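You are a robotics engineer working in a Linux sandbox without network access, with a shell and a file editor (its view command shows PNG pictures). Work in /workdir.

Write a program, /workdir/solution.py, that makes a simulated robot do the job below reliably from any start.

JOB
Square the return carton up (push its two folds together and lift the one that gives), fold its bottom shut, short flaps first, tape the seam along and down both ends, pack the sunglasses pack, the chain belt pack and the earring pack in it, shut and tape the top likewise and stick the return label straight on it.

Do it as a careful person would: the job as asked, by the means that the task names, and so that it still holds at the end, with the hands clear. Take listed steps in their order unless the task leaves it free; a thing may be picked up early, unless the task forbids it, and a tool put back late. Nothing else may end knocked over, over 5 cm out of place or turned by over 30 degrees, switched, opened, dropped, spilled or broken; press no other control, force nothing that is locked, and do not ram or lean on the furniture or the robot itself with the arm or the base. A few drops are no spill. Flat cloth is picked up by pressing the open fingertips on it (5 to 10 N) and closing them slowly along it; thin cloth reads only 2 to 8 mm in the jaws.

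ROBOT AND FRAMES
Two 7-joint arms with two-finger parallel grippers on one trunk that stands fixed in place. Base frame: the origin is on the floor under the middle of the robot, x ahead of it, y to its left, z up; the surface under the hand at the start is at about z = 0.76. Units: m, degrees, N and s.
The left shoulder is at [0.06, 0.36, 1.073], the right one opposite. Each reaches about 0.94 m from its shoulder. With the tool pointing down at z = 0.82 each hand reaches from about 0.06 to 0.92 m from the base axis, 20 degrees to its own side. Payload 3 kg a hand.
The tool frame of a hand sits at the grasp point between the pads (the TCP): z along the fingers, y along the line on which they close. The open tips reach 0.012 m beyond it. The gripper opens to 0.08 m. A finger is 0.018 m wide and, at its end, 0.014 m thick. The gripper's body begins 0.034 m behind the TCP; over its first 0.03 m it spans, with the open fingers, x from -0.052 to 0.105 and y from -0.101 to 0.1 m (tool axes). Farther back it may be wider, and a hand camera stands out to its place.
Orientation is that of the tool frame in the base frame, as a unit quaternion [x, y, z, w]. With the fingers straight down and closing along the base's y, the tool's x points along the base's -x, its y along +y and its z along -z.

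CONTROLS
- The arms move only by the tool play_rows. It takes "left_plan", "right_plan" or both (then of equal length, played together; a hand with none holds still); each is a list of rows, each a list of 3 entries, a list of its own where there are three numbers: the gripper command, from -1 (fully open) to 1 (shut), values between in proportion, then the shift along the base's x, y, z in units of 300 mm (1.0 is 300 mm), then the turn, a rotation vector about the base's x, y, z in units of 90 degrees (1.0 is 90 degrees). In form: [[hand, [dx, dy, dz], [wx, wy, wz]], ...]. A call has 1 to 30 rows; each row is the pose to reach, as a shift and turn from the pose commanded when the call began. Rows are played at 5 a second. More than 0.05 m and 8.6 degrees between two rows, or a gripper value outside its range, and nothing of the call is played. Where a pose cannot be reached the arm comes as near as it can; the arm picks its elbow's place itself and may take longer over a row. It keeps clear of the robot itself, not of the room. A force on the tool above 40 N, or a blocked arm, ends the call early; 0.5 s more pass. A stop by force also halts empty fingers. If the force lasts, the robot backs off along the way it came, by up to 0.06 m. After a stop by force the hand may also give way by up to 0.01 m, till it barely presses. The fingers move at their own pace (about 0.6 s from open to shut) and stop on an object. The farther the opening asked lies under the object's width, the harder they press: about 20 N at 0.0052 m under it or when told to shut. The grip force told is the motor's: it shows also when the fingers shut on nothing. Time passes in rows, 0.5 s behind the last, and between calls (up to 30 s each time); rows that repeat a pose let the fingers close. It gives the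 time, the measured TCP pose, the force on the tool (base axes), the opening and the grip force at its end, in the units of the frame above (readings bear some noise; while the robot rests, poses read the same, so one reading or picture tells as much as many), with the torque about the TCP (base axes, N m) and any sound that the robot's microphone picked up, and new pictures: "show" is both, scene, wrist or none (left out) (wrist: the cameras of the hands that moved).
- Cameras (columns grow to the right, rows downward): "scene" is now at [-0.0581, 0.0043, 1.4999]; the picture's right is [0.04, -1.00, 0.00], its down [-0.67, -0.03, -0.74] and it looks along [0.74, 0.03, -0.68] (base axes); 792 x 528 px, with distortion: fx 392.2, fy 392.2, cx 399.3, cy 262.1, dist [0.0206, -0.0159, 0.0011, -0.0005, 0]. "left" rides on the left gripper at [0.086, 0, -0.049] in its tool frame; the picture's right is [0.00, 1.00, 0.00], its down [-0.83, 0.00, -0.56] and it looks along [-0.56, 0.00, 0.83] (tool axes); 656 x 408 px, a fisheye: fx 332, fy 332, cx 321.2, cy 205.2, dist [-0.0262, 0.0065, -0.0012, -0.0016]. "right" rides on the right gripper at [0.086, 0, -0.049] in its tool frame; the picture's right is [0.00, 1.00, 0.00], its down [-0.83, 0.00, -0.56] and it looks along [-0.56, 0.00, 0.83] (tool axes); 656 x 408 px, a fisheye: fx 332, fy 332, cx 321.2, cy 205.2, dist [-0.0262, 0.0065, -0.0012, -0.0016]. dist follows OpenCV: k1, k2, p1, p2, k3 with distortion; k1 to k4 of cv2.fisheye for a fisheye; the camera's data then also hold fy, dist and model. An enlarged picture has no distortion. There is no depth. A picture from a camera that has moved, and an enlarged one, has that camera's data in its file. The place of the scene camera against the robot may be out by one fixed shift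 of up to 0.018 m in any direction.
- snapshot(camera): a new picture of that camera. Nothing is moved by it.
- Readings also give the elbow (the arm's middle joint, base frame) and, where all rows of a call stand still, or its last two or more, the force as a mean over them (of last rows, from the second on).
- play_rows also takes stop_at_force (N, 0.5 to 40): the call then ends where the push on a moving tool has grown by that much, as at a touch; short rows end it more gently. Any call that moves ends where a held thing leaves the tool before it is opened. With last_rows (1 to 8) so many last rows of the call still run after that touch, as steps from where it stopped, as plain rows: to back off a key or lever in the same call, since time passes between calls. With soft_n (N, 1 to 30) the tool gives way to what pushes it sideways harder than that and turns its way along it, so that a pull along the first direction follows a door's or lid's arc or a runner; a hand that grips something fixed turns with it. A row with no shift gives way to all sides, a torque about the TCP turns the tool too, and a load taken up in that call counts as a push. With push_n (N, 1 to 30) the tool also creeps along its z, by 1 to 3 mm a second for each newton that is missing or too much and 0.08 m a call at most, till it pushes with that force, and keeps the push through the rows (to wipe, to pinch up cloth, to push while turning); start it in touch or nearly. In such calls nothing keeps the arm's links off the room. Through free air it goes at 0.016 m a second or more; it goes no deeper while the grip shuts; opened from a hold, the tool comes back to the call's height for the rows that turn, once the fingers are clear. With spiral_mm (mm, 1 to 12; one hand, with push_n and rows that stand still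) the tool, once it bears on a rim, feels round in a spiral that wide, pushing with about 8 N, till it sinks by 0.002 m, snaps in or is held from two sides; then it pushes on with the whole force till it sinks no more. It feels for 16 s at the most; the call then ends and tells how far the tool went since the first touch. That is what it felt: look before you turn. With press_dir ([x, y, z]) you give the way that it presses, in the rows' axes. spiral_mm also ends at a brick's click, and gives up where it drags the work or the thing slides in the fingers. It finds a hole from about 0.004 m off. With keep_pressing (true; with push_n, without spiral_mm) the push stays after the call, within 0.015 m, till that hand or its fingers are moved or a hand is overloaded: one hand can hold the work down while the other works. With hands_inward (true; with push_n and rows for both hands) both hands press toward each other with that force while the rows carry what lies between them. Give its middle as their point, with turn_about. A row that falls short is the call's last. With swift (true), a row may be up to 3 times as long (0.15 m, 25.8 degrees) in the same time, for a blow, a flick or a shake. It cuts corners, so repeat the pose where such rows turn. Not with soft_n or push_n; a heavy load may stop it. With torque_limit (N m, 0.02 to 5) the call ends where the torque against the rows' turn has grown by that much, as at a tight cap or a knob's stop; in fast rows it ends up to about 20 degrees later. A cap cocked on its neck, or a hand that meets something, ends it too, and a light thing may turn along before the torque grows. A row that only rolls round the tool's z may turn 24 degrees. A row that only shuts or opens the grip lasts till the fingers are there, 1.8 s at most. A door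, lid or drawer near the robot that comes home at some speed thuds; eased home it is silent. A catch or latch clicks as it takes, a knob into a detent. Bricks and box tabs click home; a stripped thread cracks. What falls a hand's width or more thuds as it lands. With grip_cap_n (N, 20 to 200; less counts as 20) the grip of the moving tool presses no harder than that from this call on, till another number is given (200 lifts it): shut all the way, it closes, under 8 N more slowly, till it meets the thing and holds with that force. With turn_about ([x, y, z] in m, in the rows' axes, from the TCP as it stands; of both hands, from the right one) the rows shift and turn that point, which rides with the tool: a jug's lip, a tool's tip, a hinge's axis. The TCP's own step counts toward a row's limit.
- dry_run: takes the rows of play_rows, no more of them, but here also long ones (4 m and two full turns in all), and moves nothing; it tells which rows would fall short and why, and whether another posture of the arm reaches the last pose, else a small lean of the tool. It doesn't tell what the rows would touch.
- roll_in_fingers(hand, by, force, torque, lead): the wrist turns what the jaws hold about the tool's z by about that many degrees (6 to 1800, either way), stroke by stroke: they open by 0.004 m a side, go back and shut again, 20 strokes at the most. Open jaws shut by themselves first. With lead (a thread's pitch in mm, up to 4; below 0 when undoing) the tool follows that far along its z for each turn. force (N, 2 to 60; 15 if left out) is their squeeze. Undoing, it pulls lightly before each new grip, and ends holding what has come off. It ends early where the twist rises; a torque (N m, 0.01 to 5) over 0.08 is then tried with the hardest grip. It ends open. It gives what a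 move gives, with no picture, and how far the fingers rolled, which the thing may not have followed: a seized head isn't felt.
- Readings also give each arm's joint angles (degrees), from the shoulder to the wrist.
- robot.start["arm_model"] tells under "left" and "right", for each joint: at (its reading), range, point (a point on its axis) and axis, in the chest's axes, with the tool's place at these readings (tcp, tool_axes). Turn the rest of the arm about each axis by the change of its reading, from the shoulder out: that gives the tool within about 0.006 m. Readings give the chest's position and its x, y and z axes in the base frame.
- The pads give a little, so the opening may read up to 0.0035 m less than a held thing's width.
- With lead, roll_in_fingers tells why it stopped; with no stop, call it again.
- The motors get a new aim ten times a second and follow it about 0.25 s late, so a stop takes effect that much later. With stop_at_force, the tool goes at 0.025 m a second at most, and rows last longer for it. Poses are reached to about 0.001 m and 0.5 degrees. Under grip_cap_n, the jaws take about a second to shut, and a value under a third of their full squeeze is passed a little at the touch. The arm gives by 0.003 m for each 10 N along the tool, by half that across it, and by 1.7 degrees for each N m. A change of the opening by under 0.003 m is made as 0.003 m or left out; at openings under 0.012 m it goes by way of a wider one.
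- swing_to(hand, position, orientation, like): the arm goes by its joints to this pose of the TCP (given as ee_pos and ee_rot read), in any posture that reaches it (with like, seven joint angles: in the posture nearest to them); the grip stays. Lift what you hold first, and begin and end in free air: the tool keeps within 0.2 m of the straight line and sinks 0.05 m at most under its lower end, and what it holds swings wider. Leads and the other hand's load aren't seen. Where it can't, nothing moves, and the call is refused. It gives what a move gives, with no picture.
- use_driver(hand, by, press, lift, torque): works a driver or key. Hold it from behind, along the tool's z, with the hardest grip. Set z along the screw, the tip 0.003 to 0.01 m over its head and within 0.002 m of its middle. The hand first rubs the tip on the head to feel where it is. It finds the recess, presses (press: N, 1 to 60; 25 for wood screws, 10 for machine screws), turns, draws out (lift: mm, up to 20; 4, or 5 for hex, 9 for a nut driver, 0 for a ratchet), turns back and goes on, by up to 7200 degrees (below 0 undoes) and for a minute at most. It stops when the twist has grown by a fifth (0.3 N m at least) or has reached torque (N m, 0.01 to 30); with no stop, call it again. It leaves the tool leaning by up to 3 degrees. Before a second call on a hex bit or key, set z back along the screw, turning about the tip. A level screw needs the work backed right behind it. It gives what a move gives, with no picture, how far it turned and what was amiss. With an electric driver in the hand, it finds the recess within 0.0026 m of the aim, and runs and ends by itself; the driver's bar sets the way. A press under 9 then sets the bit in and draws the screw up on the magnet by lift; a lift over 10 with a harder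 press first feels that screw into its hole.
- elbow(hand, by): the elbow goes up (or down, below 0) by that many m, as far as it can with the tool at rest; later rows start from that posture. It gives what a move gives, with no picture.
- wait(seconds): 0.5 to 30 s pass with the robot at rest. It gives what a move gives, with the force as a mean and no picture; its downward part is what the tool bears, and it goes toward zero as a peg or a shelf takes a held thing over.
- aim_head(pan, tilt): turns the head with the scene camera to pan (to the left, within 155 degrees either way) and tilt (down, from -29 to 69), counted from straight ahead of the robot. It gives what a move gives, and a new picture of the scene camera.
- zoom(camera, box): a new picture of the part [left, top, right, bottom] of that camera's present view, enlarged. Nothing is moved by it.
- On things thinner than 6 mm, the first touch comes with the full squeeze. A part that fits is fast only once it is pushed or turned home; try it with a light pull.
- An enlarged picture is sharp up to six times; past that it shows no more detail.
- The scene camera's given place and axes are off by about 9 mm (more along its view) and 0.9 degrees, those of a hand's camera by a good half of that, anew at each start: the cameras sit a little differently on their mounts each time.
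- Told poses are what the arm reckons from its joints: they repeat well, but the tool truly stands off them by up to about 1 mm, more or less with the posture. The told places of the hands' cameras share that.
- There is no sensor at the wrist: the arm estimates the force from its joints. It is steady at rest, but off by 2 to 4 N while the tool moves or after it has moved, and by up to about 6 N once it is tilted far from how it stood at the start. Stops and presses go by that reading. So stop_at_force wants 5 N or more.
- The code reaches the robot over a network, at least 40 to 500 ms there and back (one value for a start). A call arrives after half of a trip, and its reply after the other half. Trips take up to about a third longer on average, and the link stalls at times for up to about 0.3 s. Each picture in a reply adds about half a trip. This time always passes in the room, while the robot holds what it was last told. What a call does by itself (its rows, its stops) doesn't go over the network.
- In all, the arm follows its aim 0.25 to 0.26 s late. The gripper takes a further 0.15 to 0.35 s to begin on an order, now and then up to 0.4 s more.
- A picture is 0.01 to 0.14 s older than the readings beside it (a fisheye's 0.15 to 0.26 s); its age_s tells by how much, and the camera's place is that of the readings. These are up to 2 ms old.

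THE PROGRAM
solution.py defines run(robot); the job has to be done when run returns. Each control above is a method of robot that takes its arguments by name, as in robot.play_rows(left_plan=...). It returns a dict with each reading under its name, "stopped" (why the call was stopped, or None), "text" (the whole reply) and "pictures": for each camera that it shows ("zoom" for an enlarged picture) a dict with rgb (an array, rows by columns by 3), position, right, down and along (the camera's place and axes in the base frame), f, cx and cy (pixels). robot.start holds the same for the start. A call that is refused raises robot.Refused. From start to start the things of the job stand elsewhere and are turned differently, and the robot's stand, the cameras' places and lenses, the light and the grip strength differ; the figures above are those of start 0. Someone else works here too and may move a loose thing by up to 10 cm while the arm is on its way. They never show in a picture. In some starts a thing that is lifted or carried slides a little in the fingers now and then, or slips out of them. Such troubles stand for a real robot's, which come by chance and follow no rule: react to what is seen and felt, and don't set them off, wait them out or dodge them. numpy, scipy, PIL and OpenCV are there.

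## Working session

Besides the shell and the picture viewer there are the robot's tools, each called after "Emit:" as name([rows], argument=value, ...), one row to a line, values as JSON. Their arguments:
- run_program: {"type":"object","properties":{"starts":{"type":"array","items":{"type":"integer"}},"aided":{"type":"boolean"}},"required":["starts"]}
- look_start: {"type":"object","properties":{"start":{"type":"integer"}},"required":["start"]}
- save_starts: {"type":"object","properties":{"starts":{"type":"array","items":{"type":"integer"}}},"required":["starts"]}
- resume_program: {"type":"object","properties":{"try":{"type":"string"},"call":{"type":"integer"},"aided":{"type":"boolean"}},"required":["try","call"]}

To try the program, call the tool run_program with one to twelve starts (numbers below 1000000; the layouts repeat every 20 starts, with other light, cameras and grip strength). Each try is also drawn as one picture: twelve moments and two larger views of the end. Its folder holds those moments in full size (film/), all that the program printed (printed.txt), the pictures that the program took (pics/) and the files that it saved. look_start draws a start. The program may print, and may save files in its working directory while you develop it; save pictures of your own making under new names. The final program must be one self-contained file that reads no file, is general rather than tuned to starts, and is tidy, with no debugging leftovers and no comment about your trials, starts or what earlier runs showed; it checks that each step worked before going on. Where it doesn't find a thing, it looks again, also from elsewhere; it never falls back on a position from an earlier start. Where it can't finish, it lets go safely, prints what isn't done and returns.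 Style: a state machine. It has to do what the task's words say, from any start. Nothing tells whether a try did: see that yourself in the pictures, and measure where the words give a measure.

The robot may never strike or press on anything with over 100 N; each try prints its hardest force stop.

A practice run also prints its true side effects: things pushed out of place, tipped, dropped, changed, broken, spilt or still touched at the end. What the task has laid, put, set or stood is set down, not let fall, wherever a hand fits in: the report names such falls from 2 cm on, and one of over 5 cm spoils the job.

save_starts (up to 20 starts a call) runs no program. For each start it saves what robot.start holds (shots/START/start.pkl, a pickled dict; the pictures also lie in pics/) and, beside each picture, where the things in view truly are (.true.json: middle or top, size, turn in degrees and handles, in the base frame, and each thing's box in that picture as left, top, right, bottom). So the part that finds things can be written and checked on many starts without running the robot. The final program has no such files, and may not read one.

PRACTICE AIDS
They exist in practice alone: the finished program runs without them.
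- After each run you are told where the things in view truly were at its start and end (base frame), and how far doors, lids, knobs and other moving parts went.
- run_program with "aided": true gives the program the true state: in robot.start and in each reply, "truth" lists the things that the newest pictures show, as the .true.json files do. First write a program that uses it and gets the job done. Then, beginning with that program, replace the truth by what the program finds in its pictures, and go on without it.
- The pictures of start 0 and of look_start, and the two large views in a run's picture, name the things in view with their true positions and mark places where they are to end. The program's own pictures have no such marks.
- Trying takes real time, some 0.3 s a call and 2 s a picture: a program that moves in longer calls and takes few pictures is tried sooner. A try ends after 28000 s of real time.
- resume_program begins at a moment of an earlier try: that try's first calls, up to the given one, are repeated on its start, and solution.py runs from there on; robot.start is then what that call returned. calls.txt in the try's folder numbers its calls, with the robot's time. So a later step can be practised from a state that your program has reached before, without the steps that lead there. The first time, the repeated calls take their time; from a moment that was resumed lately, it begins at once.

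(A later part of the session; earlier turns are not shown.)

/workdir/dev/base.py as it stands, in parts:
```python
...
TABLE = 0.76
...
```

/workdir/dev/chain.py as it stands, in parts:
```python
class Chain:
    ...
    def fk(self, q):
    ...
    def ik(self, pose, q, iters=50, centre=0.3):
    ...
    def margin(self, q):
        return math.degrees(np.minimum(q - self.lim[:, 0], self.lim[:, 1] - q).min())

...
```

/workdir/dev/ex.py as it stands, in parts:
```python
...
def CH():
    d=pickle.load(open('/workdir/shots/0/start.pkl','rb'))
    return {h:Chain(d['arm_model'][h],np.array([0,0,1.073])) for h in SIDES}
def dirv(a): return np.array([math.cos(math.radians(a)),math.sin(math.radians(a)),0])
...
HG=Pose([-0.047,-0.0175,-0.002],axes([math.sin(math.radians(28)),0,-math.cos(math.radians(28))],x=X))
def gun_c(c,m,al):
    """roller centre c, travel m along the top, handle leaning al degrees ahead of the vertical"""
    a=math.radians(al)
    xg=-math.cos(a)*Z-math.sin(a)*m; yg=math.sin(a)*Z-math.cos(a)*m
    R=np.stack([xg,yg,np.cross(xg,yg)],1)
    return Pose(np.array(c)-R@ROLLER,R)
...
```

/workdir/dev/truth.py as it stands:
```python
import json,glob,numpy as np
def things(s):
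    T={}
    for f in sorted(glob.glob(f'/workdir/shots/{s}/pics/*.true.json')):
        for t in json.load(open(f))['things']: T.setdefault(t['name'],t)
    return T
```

```bash
cd /workdir
python - <<'EOF'
import sys; sys.path.insert(0,'dev')
from truth import things
import numpy as np, json, pickle
for s in range(20):
    T=things(s); c=T['return carton']; y=np.radians(c['yaw']); mid=np.array(c['centre'][:2])+0.08*np.array([np.cos(y),np.sin(y)])
    f=lambda n: (np.round(np.array(T[n]['centre'][:2]),2).tolist(),int(T[n].get('yaw',0))) if n in T else None
    print(s,np.round(mid,2),c['yaw'],'sun',f('sunglasses pack'),'belt',f('chain belt pack'),'ear',f('earring pack'),'lab',f('return label'),'gun',f('blue tape gun'),'leaf',f('leaflet'))
EOF
```

```text
0 [ 0.69 -0.17] -103.0 sun ([0.82, 0.08], -98) belt ([0.63, 0.13], 46) ear ([0.68, 0.28], 38) lab ([0.79, 0.26], -93) gun None leaf None
1 [ 0.62 -0.16] -96.0 sun ([0.68, 0.11], -74) belt ([0.51, 0.09], -94) ear ([0.58, 0.26], -17) lab ([0.7, 0.25], -89) gun None leaf None
2 [ 0.64 -0.2 ] -99.0 sun ([0.77, 0.12], -98) belt ([0.53, 0.15], -52) ear ([0.6, 0.27], 178) lab ([0.74, 0.25], -97) gun ([0.71, -0.51], 10) leaf None
3 [ 0.48 -0.22] -64.0 sun ([0.59, 0.14], -82) belt ([0.42, 0.12], -62) ear ([0.44, 0.25], 60) lab ([0.58, 0.28], -97) gun None leaf ([0.82, -0.15], -90)
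4 [ 0.57 -0.25] -93.0 sun ([0.72, 0.07], -89) belt ([0.53, 0.08], 137) ear ([0.54, 0.19], -92) lab ([0.67, 0.25], -119) gun ([0.65, -0.56], 19) leaf None
5 [ 0.53 -0.2 ] -77.0 sun ([0.63, 0.1], -91) belt ([0.46, 0.12], 66) ear ([0.54, 0.24], -143) lab ([0.64, 0.25], -82) gun ([0.61, -0.5], 7) leaf None
6 [ 0.55 -0.28] -75.0 sun ([0.65, 0.08], -102) belt ([0.49, 0.1], -109) ear ([0.49, 0.23], -125) lab ([0.61, 0.23], -79) gun None leaf ([0.87, -0.2], -90)
7 [ 0.62 -0.22] -69.0 sun ([0.72, 0.14], -76) belt ([0.49, 0.11], 39) ear ([0.51, 0.25], -11) lab ([0.69, 0.29], -93) gun None leaf ([0.92, -0.15], -90)
8 [ 0.51 -0.31] -82.0 sun ([0.64, 0.01], -90) belt ([0.46, -0.01], 67) ear ([0.49, 0.11], -24) lab ([0.65, 0.14], -83) gun ([0.6, -0.6], 9) leaf None
9 [ 0.57 -0.22] -69.0 sun ([0.67, 0.05], -92) belt ([0.48, 0.06], 174) ear ([0.55, 0.17], -179) lab ([0.65, 0.2], -88) gun ([0.6, -0.55], 12) leaf None
10 [ 0.68 -0.21] -68.0 sun ([0.82, 0.14], -97) belt ([0.65, 0.09], 60) ear ([0.6, 0.2], 110) lab ([0.8, 0.26], -94) gun None leaf None
11 [ 0.6  -0.27] -86.0 sun ([0.72, -0.01], -103) belt ([0.49, -0.01], -3) ear ([0.51, 0.16], 1) lab ([0.7, 0.18], -90) gun ([0.67, -0.61], 12) leaf None
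12 [ 0.68 -0.15] -67.0 sun ([0.73, 0.2], -98) belt ([0.57, 0.14], -29) ear ([0.58, 0.3], -148) lab ([0.72, 0.33], -101) gun ([0.7, -0.47], 7) leaf None
13 [ 0.59 -0.19] -84.0 sun ([0.66, 0.13], -66) belt ([0.46, 0.1], -126) ear ([0.45, 0.21], -75) lab ([0.64, 0.27], -80) gun ([0.6, -0.52], 14) leaf ([0.87, -0.15], -90)
14 [ 0.68 -0.15] -82.0 sun ([0.76, 0.13], -102) belt ([0.53, 0.14], 172) ear ([0.64, 0.26], 147) lab ([0.75, 0.26], -96) gun None leaf None
15 [ 0.64 -0.18] -97.0 sun ([0.75, 0.15], -85) belt ([0.57, 0.1], -48) ear ([0.6, 0.27], 151) lab ([0.72, 0.29], -91) gun None leaf None
16 [ 0.56 -0.26] -85.0 sun ([0.69, 0.04], -74) belt ([0.52, 0.08], -123) ear ([0.55, 0.2], -160) lab ([0.7, 0.2], -96) gun None leaf None
17 [ 0.64 -0.28] -114.0 sun ([0.77, -0.0], -78) belt ([0.55, 0.02], -93) ear ([0.62, 0.15], 40) lab ([0.74, 0.14], -80) gun None leaf None
18 [ 0.6  -0.25] -89.0 sun ([0.68, 0.05], -72) belt ([0.49, 0.1], -54) ear ([0.57, 0.2], 109) lab ([0.68, 0.22], -77) gun None leaf None
19 [ 0.61 -0.31] -74.0 sun ([0.73, -0.0], -84) belt ([0.56, -0.01], -91) ear ([0.55, 0.16], -119) lab ([0.7, 0.15], -89) gun None leaf ([0.92, -0.25], -90)
```

```bash
cd /workdir; cat > dev/study1.py <<'EOF'
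import sys
exec(open('dev/base.py').read()+open('dev/chain.py').read()+open('dev/dbg.py').read()+open('dev/ex.py').read())
C=CH()
def segd(a,b,c,d):
    s=np.linspace(0,1,7)[:,None]; A=a+s*(b-a); e=d-c
    t=np.clip((A-c)@e/max(e@e,1e-9),0,1)[:,None]
    return np.linalg.norm(A-(c+t*e),axis=1).min()
def caps(h,q):
    T,p,ax=C[h].fk(q); z=T.R[:,2]; y=T.R[:,1]
    base=(p[0]-Z*0.3,p[0],0.075); up=(p[0],p[2],0.065); sh=(p[0]-ax[1]*0.06,p[0]+ax[1]*0.06,0.062)
    el=(p[3]-ax[3]*0.06,p[3]+ax[3]*0.06,0.06)
    f0=p[4]+ax[4]*0.384
    fore=(f0,p[4],0.06); wr=(p[4]-ax[5]*0.08,p[4]+ax[5]*0.08,0.05)
    j7=T.p-z*0.2; l6=(p[4],j7,0.055); l7=(j7-z*0.04,T.p-z*0.12,0.05); hand=(T.p-z*0.07-y*0.07,T.p-z*0.07+y*0.07,0.04)
    return dict(base=base,sh=sh,up=up,el=el,fore=fore,wr=wr,l6=l6,l7=l7,hand=hand)
def selfd(h,q):
    c=caps(h,q); m=1
    for a in ('wr','l6','l7','hand'):
        for b in ('base','sh','up'):
            m=min(m,segd(*c[a][:2],*c[b][:2])-c[a][2]-c[b][2])
    return m
def path(P,m,top,a0=-55,a1=62):
    g=lambda y,up,al: gun_c(P+m*y+Z*(top+up),m,al)*HG
    e=0.1135+RR
    return [g(-e-0.03,-0.05,a0),g(-e,-0.05,a0),g(-e,0,a0),g(-0.11,RR,-30),g(-0.05,RR,-15),g(0,RR,0),g(0.05,RR,15),g(0.11,RR,35),g(e,0,a1),g(e,-0.055,a1),g(e+0.02,0.05,a1-20)]
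def study(poses,h='right'):
    best=None
    for q3 in (-0.8,0,0.8):
      for q5 in (-1.5,1.5):
        for q7 in (-2.6,-0.8,1.0):
            q=np.array([-q3*0.5,0.3,q3,2.0,q5,1.3,q7]); mg=40; sd=1; s6=180; er=0; qs=[]
            for p in poses:
                q,e=C[h].ik(p,q,30); er=max(er,e); qs.append(q)
                if er>0.003: break
                mg=min(mg,C[h].margin(q)); sd=min(sd,selfd(h,q)); s6=min(s6,math.degrees(q[5]))
            if er>0.003: continue
            sc=min(mg,s6-10,sd*500)
            if best is None or sc>best[0]: best=(sc,mg,s6,sd,qs)
    return best
if __name__=='__main__':
  for top in (0.1865,0.108):
    for x in (0.48,0.57,0.66):
        for y in (-0.2,-0.05):
            out=[]
            for psi in (90,105,120,135,150,165,180):
                b=study(path(np.array([x,y,TABLE]),dirv(psi),top))
                out.append('   --------  ' if b is None else f'{b[1]:3.0f}/{b[2]:3.0f}/{b[3]*100:3.0f}  ')
            print(top,x,y,*out,flush=True)
EOF
time python dev/study1.py
```

```text
0.1865 0.48 -0.2  11/  7/  6    11/  6/  9    12/  3/  8    12/ -5/  5     1/  2/ -0      --------      --------  
0.1865 0.48 -0.05    --------     6/-27/  9    12/-21/ 15     6/-27/ 20     9/  4/ 12     2/ 19/  4      --------  
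0.1865 0.57 -0.2  11/-11/ 13      --------    11/-22/ 21     8/  9/ 12      --------      --------      --------  
0.1865 0.57 -0.05    --------      --------      --------    16/-17/ 25     7/ 14/ 15      --------      --------  
0.1865 0.66 -0.2  10/-12/ 22     9/-19/ 23    16/ -9/ 25     6/ 16/ 16      --------      --------      --------  
0.1865 0.66 -0.05   0/ 17/ 22     6/-27/ 28      --------    13/ -3/ 30      --------      --------      --------  
0.108 0.48 -0.2   7/-15/  4      --------     8/-25/ 10     9/ -4/  5     0/  9/  0      --------      --------  
0.108 0.48 -0.05    --------      --------      --------    11/-22/ 16     1/  4/ 11      --------      --------  
0.108 0.57 -0.2   3/ -9/ 12      --------    14/-13/ 17      --------      --------      --------      --------  
0.108 0.57 -0.05    --------     0/ -7/ 19      --------     8/ -8/ 22      --------      --------      --------  
0.108 0.66 -0.2   2/-11/ 21      --------     5/ -5/ 24      --------      --------      --------      --------  
0.108 0.66 -0.05    --------     7/-26/ 27      --------     0/  0/ 27      --------      --------      --------  
real	0m17.710s
user	0m17.757s
sys	0m0.062s
```

```bash
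cd /workdir; cat > dev/study2.py <<'EOF'
exec(open('dev/study1.py').read().split("if __name__")[0])
def paths(P,m,top):
    g=lambda y,up,al: gun_c(P+m*y+Z*(top+up),m,al)*HG
    e=0.1135+RR
    return [g(-e-0.03,-0.05,-52),g(-e,-0.05,-52),g(-e,0,-50),g(-0.11,RR,-35),g(-0.05,RR,-30),g(0.03,RR,-30),g(0.11,RR,-30),g(0.11,0.12,-30)],[g(0.1,RR+0.03,35),g(0.11,RR,40),g(e,0,62),g(e,-0.055,62),g(e+0.02,0.05,50)]
for top in (0.1865,0.108):
    for x in (0.48,0.57,0.66):
        for y in (-0.25,-0.12):
          for k in (0,1):
            out=[]
            for psi in (60,75,90,105,120,135,150,165,180):
                b=study(paths(np.array([x,y,TABLE]),dirv(psi),top)[k])
                out.append('  --------  ' if b is None else f'{b[1]:3.0f}/{b[2]:3.0f}/{b[3]*100:3.0f} ')
            print(top,x,y,'SF'[k],*out,flush=True)
EOF
echo "psi 60,75,90,105,120,135,150,165,180"; time python dev/study2.py
```

```text
psi 60,75,90,105,120,135,150,165,180
0.1865 0.48 -0.25 S   --------     0/ -5/  1   10/ 17/  6   12/ 37/  7   15/ 35/ 10   19/ 68/ 11   26/ 65/ 13   35/ 80/ 20    --------  
0.1865 0.48 -0.25 F  40/ 81/ 32   40/ 72/ 28   35/ 64/ 21   24/ 54/ 15   14/ 25/  9    1/ 25/  3    --------     --------     --------  
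0.1865 0.48 -0.12 S   --------     --------     1/  8/  4   18/ 18/ 10   22/ 31/ 12   23/ 36/ 15   27/ 54/ 17   34/ 61/ 17    --------  
0.1865 0.48 -0.12 F  38/ 93/ 33   40/ 79/ 34   40/ 68/ 30   40/ 55/ 25   31/ 46/ 19   20/ 33/ 13    6/ 19/  7    0/ 13/ -2    --------  
0.1865 0.57 -0.25 S   4/-26/  3    3/ 10/  9   27/ 13/ 15   28/ 33/ 16   30/ 47/ 17   34/ 59/ 20   20/ 68/ 23    --------     --------  
0.1865 0.57 -0.25 F  40/ 74/ 35   40/ 64/ 32   40/ 52/ 27   35/ 44/ 20   24/ 33/ 14    8/ 22/  6    --------     --------     --------  
0.1865 0.57 -0.12 S   --------     0/ 28/  5    2/ 11/ 13   26/ 12/ 19   36/ 32/ 19   37/ 46/ 19   40/ 54/ 25    --------     --------  
0.1865 0.57 -0.12 F   --------    40/ 72/ 34   40/ 60/ 33   40/ 48/ 29   40/ 36/ 23   28/ 24/ 18   12/ 15/  9    --------     1/-26/ -3 
0.1865 0.66 -0.25 S   0/ 33/  9    1/ 15/ 17   10/  4/ 25   40/ 22/ 25   40/ 38/ 24    --------     --------     --------     --------  
0.1865 0.66 -0.25 F  19/ 70/ 30   40/ 56/ 35   40/ 50/ 31   40/ 32/ 27   33/ 21/ 21   15/ 16/ 12    --------     5/-26/  2    --------  
0.1865 0.66 -0.12 S   --------     0/ 31/ 14    3/ 11/ 22   18/  4/ 29   40/ 22/ 30   37/ 40/ 30    --------     --------     --------  
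0.1865 0.66 -0.12 F   --------     --------    40/ 52/ 35   40/ 51/ 32   40/ 24/ 29   29/ 12/ 22    6/ 13/ 13    --------     1/ 68/  1 
0.108 0.48 -0.25 S   --------     4/  9/  4    9/ 15/  6   11/ 32/  7   13/ 34/ 10   17/ 38/ 10   24/ 66/ 13   31/ 78/ 20    --------  
0.108 0.48 -0.25 F  34/ 56/ 28   32/ 68/ 26   31/ 50/ 17   21/ 36/ 13   12/ 22/  9    1/ 20/  3    --------     --------     --------  
0.108 0.48 -0.12 S   --------     --------     8/ 12/  6   10/ 18/ 10   20/ 33/ 12   22/ 36/ 15   25/ 40/ 15   32/ 60/ 16    --------  
0.108 0.48 -0.12 F  30/ 88/ 32   36/ 74/ 33   34/ 65/ 29   32/ 49/ 20   28/ 40/ 18   18/ 35/ 12    6/ 26/  5    --------     --------  
0.108 0.57 -0.25 S   0/ -4/  3   10/ 14/ 11   11/ 19/ 14   28/ 31/ 16   29/ 40/ 18   33/ 44/ 18    --------     --------     --------  
0.108 0.57 -0.25 F  39/ 69/ 34   36/ 59/ 31   34/ 48/ 22   29/ 42/ 19   22/ 34/ 13    7/ 29/  5    --------     --------     --------  
0.108 0.57 -0.12 S   --------     5/ -0/  8   10/ 14/ 15    9/ 16/ 18   33/ 32/ 19   37/ 41/ 20   33/ 53/ 24    --------     --------  
0.108 0.57 -0.12 F   --------    36/ 71/ 34   38/ 56/ 32   36/ 55/ 24   28/ 36/ 22   22/ 27/ 17   11/ 28/  8    --------     0/-15/ -2 
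0.108 0.66 -0.25 S   2/ -3/ 10    --------     1/  4/ 27   32/ 23/ 25   40/ 37/ 26    --------     --------     --------     --------  
0.108 0.66 -0.25 F   --------    40/ 52/ 34   38/ 56/ 29   31/ 33/ 25   18/ 22/ 21    5/ 27/ 12    --------     --------     --------  
0.108 0.66 -0.12 S   --------     2/  1/ 15    5/ 11/ 24   15/  7/ 29   40/ 23/ 30   32/ 40/ 30    --------     --------     --------  
0.108 0.66 -0.12 F   --------     --------    40/ 60/ 35   40/ 53/ 31   33/ 33/ 26    8/ 16/ 23    --------     --------     1/ 51/  1 
real	0m29.275s
user	0m29.414s
sys	0m0.056s
```

```bash
cd /workdir; ls dev; cat dev/base.py dev/chain.py dev/dbg.py dev/ex.py
```

```text
base.py
cam.py
chain.py
dbg.py
e1.py
e10.py
e11.py
e12.py
e13.py
e14.py
e15.py
e2.py
e3.py
e4.py
e5.py
e6.py
e7.py
e8.py
e9.py
ex.py
kin.py
last.sh
lib0.py
mk.sh
mont.py
study1.py
study2.py
truth.py
import math
import cv2
import numpy as np
from scipy.spatial.transform import Rotation as Rot

X, Y, Z = np.eye(3)
TABLE = 0.76
SIDES = ("left", "right")


def unit(v):
    v = np.array(v, float)
    return v / np.linalg.norm(v)


def turn(axis, degrees):
    return Rot.from_rotvec(unit(axis) * math.radians(degrees)).as_matrix()


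def axes(z, y=None, x=None):
    z = unit(z)
    if y is not None:
        y = unit(np.array(y, float) - z * np.dot(y, z))
        return np.stack([np.cross(y, z), y, z], 1)
    x = unit(np.array(x, float) - z * np.dot(x, z))
    return np.stack([x, np.cross(z, x), z], 1)


class Pose:
    def __init__(self, p, R=None):
        self.p = np.array(p, float)
        self.R = np.eye(3) if R is None else np.array(R, float)

    def __mul__(self, other):
        if isinstance(other, Pose):
            return Pose(self.p + self.R @ other.p, self.R @ other.R)
        return self.p + np.asarray(other, float) @ self.R.T

    def inv(self):
        return Pose(-self.R.T @ self.p, self.R.T)

    def shifted(self, d):
        return Pose(self.p + np.asarray(d, float), self.R)

    def turned(self, axis, degrees, about=None):
        T = turn(axis, degrees)
        c = self.p if about is None else np.asarray(about, float)
        return Pose(c + T @ (self.p - c), T @ self.R)

    def gap(self, other):
        return (float(np.linalg.norm(other.p - self.p)),
                math.degrees(Rot.from_matrix(other.R @ self.R.T).magnitude()))

    def toward(self, other, s):
        w = Rot.from_matrix(other.R @ self.R.T).as_rotvec()
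        return Pose(self.p + s * (other.p - self.p), Rot.from_rotvec(s * w).as_matrix() @ self.R)

    def quat(self):
        return [float(a) for a in Rot.from_matrix(self.R).as_quat()]


class Arms:
    def __init__(self, robot):
        self.robot = robot
        self.last = robot.start
        self.aim = {}
        self.gap = {}
        for h in SIDES:
            self.aim[h] = self.pose(h)
            self.gap[h] = min(0.08, self.last[h + "_opening"] + 0.0004)

    def pose(self, h):
        return Pose(self.last[h + "_ee_pos"], Rot.from_quat(self.last[h + "_ee_rot"]).as_matrix())

    def force(self, h):
        return np.array(self.last[h + "_ft_force"], float)

    def opening(self, h):
        return self.last[h + "_opening"]

    def sync(self, *hands):
        for h in hands or SIDES:
            self.aim[h] = self.pose(h)

    def swing(self, h, pose, like=None):
        kw = {} if like is None else {"like": [float(a) for a in like]}
        self.last = self.robot.swing_to(hand=h, position=[float(a) for a in pose.p], orientation=pose.quat(), **kw)
        self.sync(h)
        return self.last

    def move(self, left=None, right=None, step=0.04, spin=7.5, grip=None, hold=0, **options):
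        ways = {h: (w if isinstance(w, list) else [w]) for h, w in zip(SIDES, (left, right)) if w is not None}
        for h, g in (grip or {}).items():
            self.gap[h] = g
            ways.setdefault(h, [self.aim[h]])
        legs = max(len(w) for w in ways.values())
        rows = {h: [] for h in ways}
        at = {h: self.aim[h] for h in ways}
        for i in range(legs):
            goal = {h: w[min(i, len(w) - 1)] for h, w in ways.items()}
            gaps = [at[h].gap(goal[h]) for h in ways]
            n = max(1, *(math.ceil(max(d / step, a / spin) - 1e-6) for d, a in gaps))
            for h in ways:
                rows[h] += [at[h].toward(goal[h], (k + 1) / n) for k in range(n)]
            at = goal
        for h in ways:
            rows[h] += [rows[h][-1]] * hold
        count = len(next(iter(rows.values())))
        calls = math.ceil(count / 30)
        for c in range(calls):
            part = slice(c * count // calls, (c + 1) * count // calls)
            plans = {h + "_plan": [self.row(h, q) for q in rows[h][part]] for h in ways}
            self.last = self.robot.play_rows(**plans, **options)
            if self.last["stopped"]:
                self.sync(*ways)
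                return False
            for h in ways:
                self.aim[h] = rows[h][part][-1]
        return True

    def row(self, h, q):
        w = Rot.from_matrix(q.R @ self.aim[h].R.T).as_rotvec() / (math.pi / 2)
        return [float(np.clip(1 - self.gap[h] / 0.04, -1, 1)),
                [float(a) for a in (q.p - self.aim[h].p) / 0.3], [float(a) for a in w]]


class Chain:
    """Kinematics of one arm, from the robot's own arm model."""

    def __init__(self, model, chest):
        self.q0 = np.radians(model["at"])
        self.lim = np.radians(model["range"])
        self.points = np.array(model["point"]) + chest
        self.ax = np.array([unit(a) for a in model["axis"]])
        self.tcp = np.array(model["tcp"]) + chest
        self.R0 = Rot.from_matrix(np.array(model["tool_axes"]).T).as_matrix()
        self.K = [np.cross(np.eye(3), a) for a in self.ax]
        self.K2 = [k @ k for k in self.K]

    def fk(self, q):
        R, t, points, ax = np.eye(3), np.zeros(3), [], []
        for i in range(7):
            points.append(R @ self.points[i] + t)
            ax.append(R @ self.ax[i])
            d = q[i] - self.q0[i]
            Ri = np.eye(3) + math.sin(d) * self.K[i] + (1 - math.cos(d)) * self.K2[i]
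            t = t + R @ (self.points[i] - Ri @ self.points[i])
            R = R @ Ri
        return Pose(R @ self.tcp + t, R @ self.R0), np.array(points), np.array(ax)

    def ik(self, pose, q, iters=50, centre=0.3):
        mid, half = self.lim.mean(1), (self.lim[:, 1] - self.lim[:, 0]) / 2
        for it in range(iters):
            at, points, ax = self.fk(q)
            e = np.r_[pose.p - at.p, 0.3 * Rot.from_matrix(pose.R @ at.R.T).as_rotvec()]
            err = np.linalg.norm(e)
            if err < 3e-4 and it > 3:
                break
            J = np.r_[np.cross(ax, at.p - points).T, 0.3 * ax.T]
            Ji = J.T @ np.linalg.inv(J @ J.T + 1e-4 * np.eye(6))
            dq = Ji @ e
            if it < iters - 8:
                dq += (np.eye(7) - Ji @ J) @ (-centre * ((q - mid) / half) ** 5)
            dq *= min(1.0, 0.3 / max(np.abs(dq).max(), 1e-9))
            q = np.clip(q + dq, self.lim[:, 0], self.lim[:, 1])
        return q, err

    def margin(self, q):
        return math.degrees(np.minimum(q - self.lim[:, 0], self.lim[:, 1] - q).min())

    def posture(self, poses):
        """The joint angles at poses[0] from which the whole list is followed most easily."""
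        best = None
        for q3 in (0.0, -0.7, 0.7):
            for q7 in (-2.4, -0.8, 0.8):
                q = np.array([-q3 * 0.5, 0.3, q3, 2.0, 0.0, 1.0, q7])
                first, worst = None, 30.0
                for pose in poses:
                    q, err = self.ik(pose, q)
                    first = q if first is None else first
                    low = self.fk(q)[1][3, 2]
                    worst = min(worst, self.margin(q) - 3000 * max(0, err - 1e-3) - 100 * max(0, 1.15 - low))
                score = worst - 2 * abs(first[2]) - abs(first[4]) - 20 * max(0, -0.6 - first[1])
                if best is None or score > best[0]:
                    best = (score, np.degrees(first))
        return best[1], best[0]

import time as _time
_T0 = _time.time()
def tr(r):
    return {t['name'].replace('return carton ', ''): t for t in r.get('truth') or []}
def rep(A, tag, r=None):
    r = r or A.last
    f = lambda v, n=3: '[' + ' '.join(f'{a:.{n}f}' for a in v) + ']'
    s = f"{tag} t={r['time']} rt={_time.time()-_T0:.0f}"
    for h in SIDES:
        s += f" | {h[0]} {f(r[h+'_ee_pos'])} F{f(r[h+'_ft_force'],1)} o{r[h+'_opening']:.4f}"
    if r['stopped']: s += ' STOP ' + str(r['stopped'])
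    ex = [l for l in r['text'].split('\n') if not l.startswith(('time', 'left_', 'right_', 'chest', 'head', 'left joints', 'right joints', 'stops so', 'stopped in'))]
    print(s, *ex)
def angles(robot, cam='scene'):
    r = robot.snapshot(camera=cam)
    T = tr(r)
    c = T.get('return carton')
    print('    ', c and (c['centre'], c['yaw'], c['tilt']), {k.replace(' flap','').replace('bottom','b').replace('top','t'): t['now'] for k, t in T.items() if 'now' in t})
    return T
def rep1(A, tag):
    r = A.last
    f = lambda v, n=3: '[' + ' '.join(f'{a:.{n}f}' for a in v) + ']'
    print(tag, *(f"{h[0]} F{f(r[h+'_ft_force'],1)}" for h in SIDES), r['stopped'] or '')
def ang(robot, tag='', cam='scene', keys=None):
    r = robot.snapshot(camera=cam)
    T = tr(r)
    c = T.get('return carton')
    d = {k.replace(' flap','').replace('bottom','b').replace('top','t').replace(' wall','W').replace('left','L').replace('right','R').replace('front','F').replace('back','B').replace(' ',''): t['now'] for k, t in T.items() if 'now' in t}
    print('  ', tag, c and (c['centre'], c['yaw'], c['tilt']), ' '.join(f'{k}={d[k]}' for k in sorted(d)))
    return T
def look_pose(cam,target,up):
    a=unit(np.array(target)-np.array(cam))
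    d=-np.array(up,float); d=unit(d-a*(d@a)); r=np.cross(d,a)
    C=np.stack([r,d,a],1)
    Ct=np.array([[0,1,0],[-0.827,0,-0.5622],[-0.5622,0,0.827]]).T
    R=C@Ct.T
    return Pose(np.array(cam)-R@np.array([0.086,0,-0.049]),R)
def zoom_at(robot, cam, P, half, pic=None):
    pic = pic or robot.snapshot(camera=cam)['pictures'][cam]
    c = np.array([pic['right'], pic['down'], pic['along']]) @ (np.array(P) - pic['position'])
    if pic.get('model') == 'fisheye':
        th = math.atan2(math.hypot(c[0], c[1]), c[2]); k = th / max(1e-9, math.hypot(c[0], c[1]))
    else: k = 1 / c[2]
    u, v = pic['cx'] + pic['f'] * k * c[0], pic['cy'] + pic['f'] * k * c[1]
    s = half / np.linalg.norm(c) * pic['f']
    H, W = pic['rgb'].shape[:2]
    box = [int(max(0, u - s)), int(max(0, v - s * .66)), int(min(W, u + s)), int(min(H, v + s * .66))]
    return robot.zoom(camera=cam, box=box)
import pickle
LONG,SHORT,CARD=0.22,0.16,0.0035
def CH():
    d=pickle.load(open('/workdir/shots/0/start.pkl','rb'))
    return {h:Chain(d['arm_model'][h],np.array([0,0,1.073])) for h in SIDES}
def dirv(a): return np.array([math.cos(math.radians(a)),math.sin(math.radians(a)),0])
def carton(robot):
    T=ang(robot); c=T['return carton']
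    th=T['left wall']['now'] if 'left wall' in T else 180-T['back wall']['now']
    P=np.array(c['centre'])+0.08175*dirv(c['yaw']+th); P[2]=TABLE
    return P,c['yaw'],th
def go(A,C,h,poses):
    q,s=C[h].posture(poses); print('   swing',h,np.round(q),round(s))
    A.swing(h,poses[0],like=q); print('    got',A.last[h+'_joint angles'])
def tip_on(hinge,inw,phi,r,tau,half,x=None,y=None):
    f,t=math.radians(phi),math.radians(tau)
    n=-math.cos(f)*inw+math.sin(f)*Z; tz=math.sin(t)*inw-math.cos(t)*Z
    P=hinge+r*(math.sin(f)*inw+math.cos(f)*Z)+n*(CARD+half*abs(math.cos(f+t)))
    return Pose(P-0.012*tz,axes(tz,x=x,y=y))
def frame(robot,near=0):
    P,yaw,th=carton(robot)
    u=dirv(yaw); u=u if u@dirv(near)>0 else -u
    return P,u,np.cross(Z,u)
def drag(A,C,robot,P2,yaw2,zt=0.245,side=-1,near=0):
    P,u,v=frame(robot,near)
    G=Pose(P+side*v*0.0818+Z*zt,axes(-Z,x=u))
    dy=yaw2-math.degrees(math.atan2(u[1],u[0]))
    way=[G.turned(Z,dy*k/8,P).shifted((np.array(P2)-P)*k/8) for k in range(9)]
    go(A,C,'right',[G.shifted(Z*0.08)]+way[::2])
    A.move(right=G,grip={'right':0.05},step=0.02); A.move(grip={'right':0},hold=4); rep(A,'pinch')
    A.move(right=[w.shifted(Z*0.004) for w in way]+[way[-1]],step=0.02,spin=5,hold=1); rep(A,'turned')
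    A.move(grip={'right':0.04},hold=3); A.move(right=[A.aim['right'].shifted([0,-0.0,0.08]),A.aim['right'].shifted([-0.05,-0.2,0.1])])
def tip_on(hinge,inw,phi,r,tau,half,x=None,y=None):
    f,t=math.radians(phi),math.radians(tau)
    n=-math.cos(f)*inw+math.sin(f)*Z; er=math.sin(f)*inw+math.cos(f)*Z
    tz=math.sin(t)*inw-math.cos(t)*Z; e=math.cos(t)*inw+math.sin(t)*Z
    s=1 if phi+tau<90 else -1
    return Pose(hinge+(r+s*half)*er+CARD*n-s*half*e-0.012*tz,axes(tz,x=x,y=y))
def glide(A,h,poses,gaps,**kw):
    rows=[]
    for p,g in zip(poses,gaps):
        A.gap[h]=g; rows.append(A.row(h,p))
    A.last=A.robot.play_rows(**{h+'_plan':rows},**kw)
    if A.last['stopped']: A.sync(h)
    else: A.aim[h]=poses[-1]
def glide2(A,ways,**kw):
    plans={}
    for h,w in ways.items():
        rows=[]
        for p,g in w:
            A.gap[h]=g; rows.append(A.row(h,p))
        plans[h+'_plan']=rows
    A.last=A.robot.play_rows(**plans,**kw)
    if A.last['stopped']: A.sync(*ways)
    else:
        for h,w in ways.items(): A.aim[h]=w[-1][0]
def thumb(corner,i,w,phi,cz,sgn,extra=0,d=0.02,cw=-0.05,r=0.06,p=15):
    f=math.radians(phi); p=math.radians(p)
    dd=np.array([-r*math.sin(f)+(CARD+extra)*math.cos(f)-cw,(r*math.cos(f)+(CARD+extra)*math.sin(f)-cz)/math.cos(p)])
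    span=math.sqrt(dd@dd-0.018**2); rho=math.atan2(dd[1],dd[0])-math.atan2(0.018,span)
    tz=math.cos(p)*i-math.sin(p)*Z; up=math.sin(p)*i+math.cos(p)*Z
    yy=math.cos(rho)*w+math.sin(rho)*up; xx=math.sin(rho)*w-math.cos(rho)*up
    g=span-0.014
    return Pose(corner+d*i+cw*w+cz*Z+(g/2+0.014)*yy-0.009*xx-0.012*tz,axes(tz,x=sgn*xx)),g
def thumb(corner,i,w,phi,cz,sgn,play_in=0.0015,play_out=0.0015,d=0.023,r=0.068,p=15):
    f=math.radians(phi); p=math.radians(p)
    out=np.array([-r*math.sin(f)+(CARD+play_out)*math.cos(f),r*math.cos(f)+(CARD+play_out)*math.sin(f)])
    rho=1.2
    for k in range(12):
        hgt=(0.015*math.sin(rho)+0.0175*max(0,-math.cos(rho)))*math.cos(p)
        inn=np.array([-hgt*math.tan(f)-play_in/math.cos(f),hgt+cz])
        dd=(out-inn)/[1,math.cos(p)]
        g=math.sqrt(max(dd@dd-0.0175**2,1e-4)); rho=0.5*rho+0.5*(math.atan2(dd[1],dd[0])-math.atan2(0.0175,g))
    tz=math.cos(p)*i-math.sin(p)*Z; up=math.sin(p)*i+math.cos(p)*Z
    yy=math.cos(rho)*w+math.sin(rho)*up; xx=math.sin(rho)*w-math.cos(rho)*up
    return Pose(corner+(d+0.004)*i+inn[0]*w+inn[1]*Z+g/2*yy-0.00875*xx-0.012*tz,axes(tz,x=sgn*xx)),g
def finger(corner,i,w,phi,rho,p,g,sgn,r=0.068,d=0.038,lift=0.0):
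    f,p,rho=map(math.radians,(phi,p,rho))
    tz=math.cos(p)*i-math.sin(p)*Z; up=math.sin(p)*i+math.cos(p)*Z
    yy=math.cos(rho)*w+math.sin(rho)*up; xx=math.sin(rho)*w-math.cos(rho)*up
    n=math.cos(f)*w+math.sin(f)*Z; er=-math.sin(f)*w+math.cos(f)*Z
    k=np.clip(xx@n/0.1,-1,1)
    return Pose(corner+d*i+r*er+(CARD+lift)*n-g/2*yy+0.00875*xx*k+0.00875*(1-k)*xx-0.012*tz,axes(tz,x=sgn*xx)),g
ROLLER=np.array([0.140,-0.051,0]); RR=0.0125
HG=Pose([-0.047,-0.0175,-0.002],axes([math.sin(math.radians(28)),0,-math.cos(math.radians(28))],x=X))
def gun_c(c,m,al):
    """roller centre c, travel m along the top, handle leaning al degrees ahead of the vertical"""
    a=math.radians(al)
    xg=-math.cos(a)*Z-math.sin(a)*m; yg=math.sin(a)*Z-math.cos(a)*m
    R=np.stack([xg,yg,np.cross(xg,yg)],1)
    return Pose(np.array(c)-R@ROLLER,R)
def gun_true(robot,A,H=HG):
    g=tr(robot.snapshot(camera='scene')).get('blue tape gun')
    if g:
        Gi=(A.pose('right')*H.inv()).inv()
        print('   gun off centre',np.round(Gi*g['centre'],4),'handle',np.round(Gi*g['handles'][0]-[-0.0935,-0.0175,0],4),g['tilt'])
```

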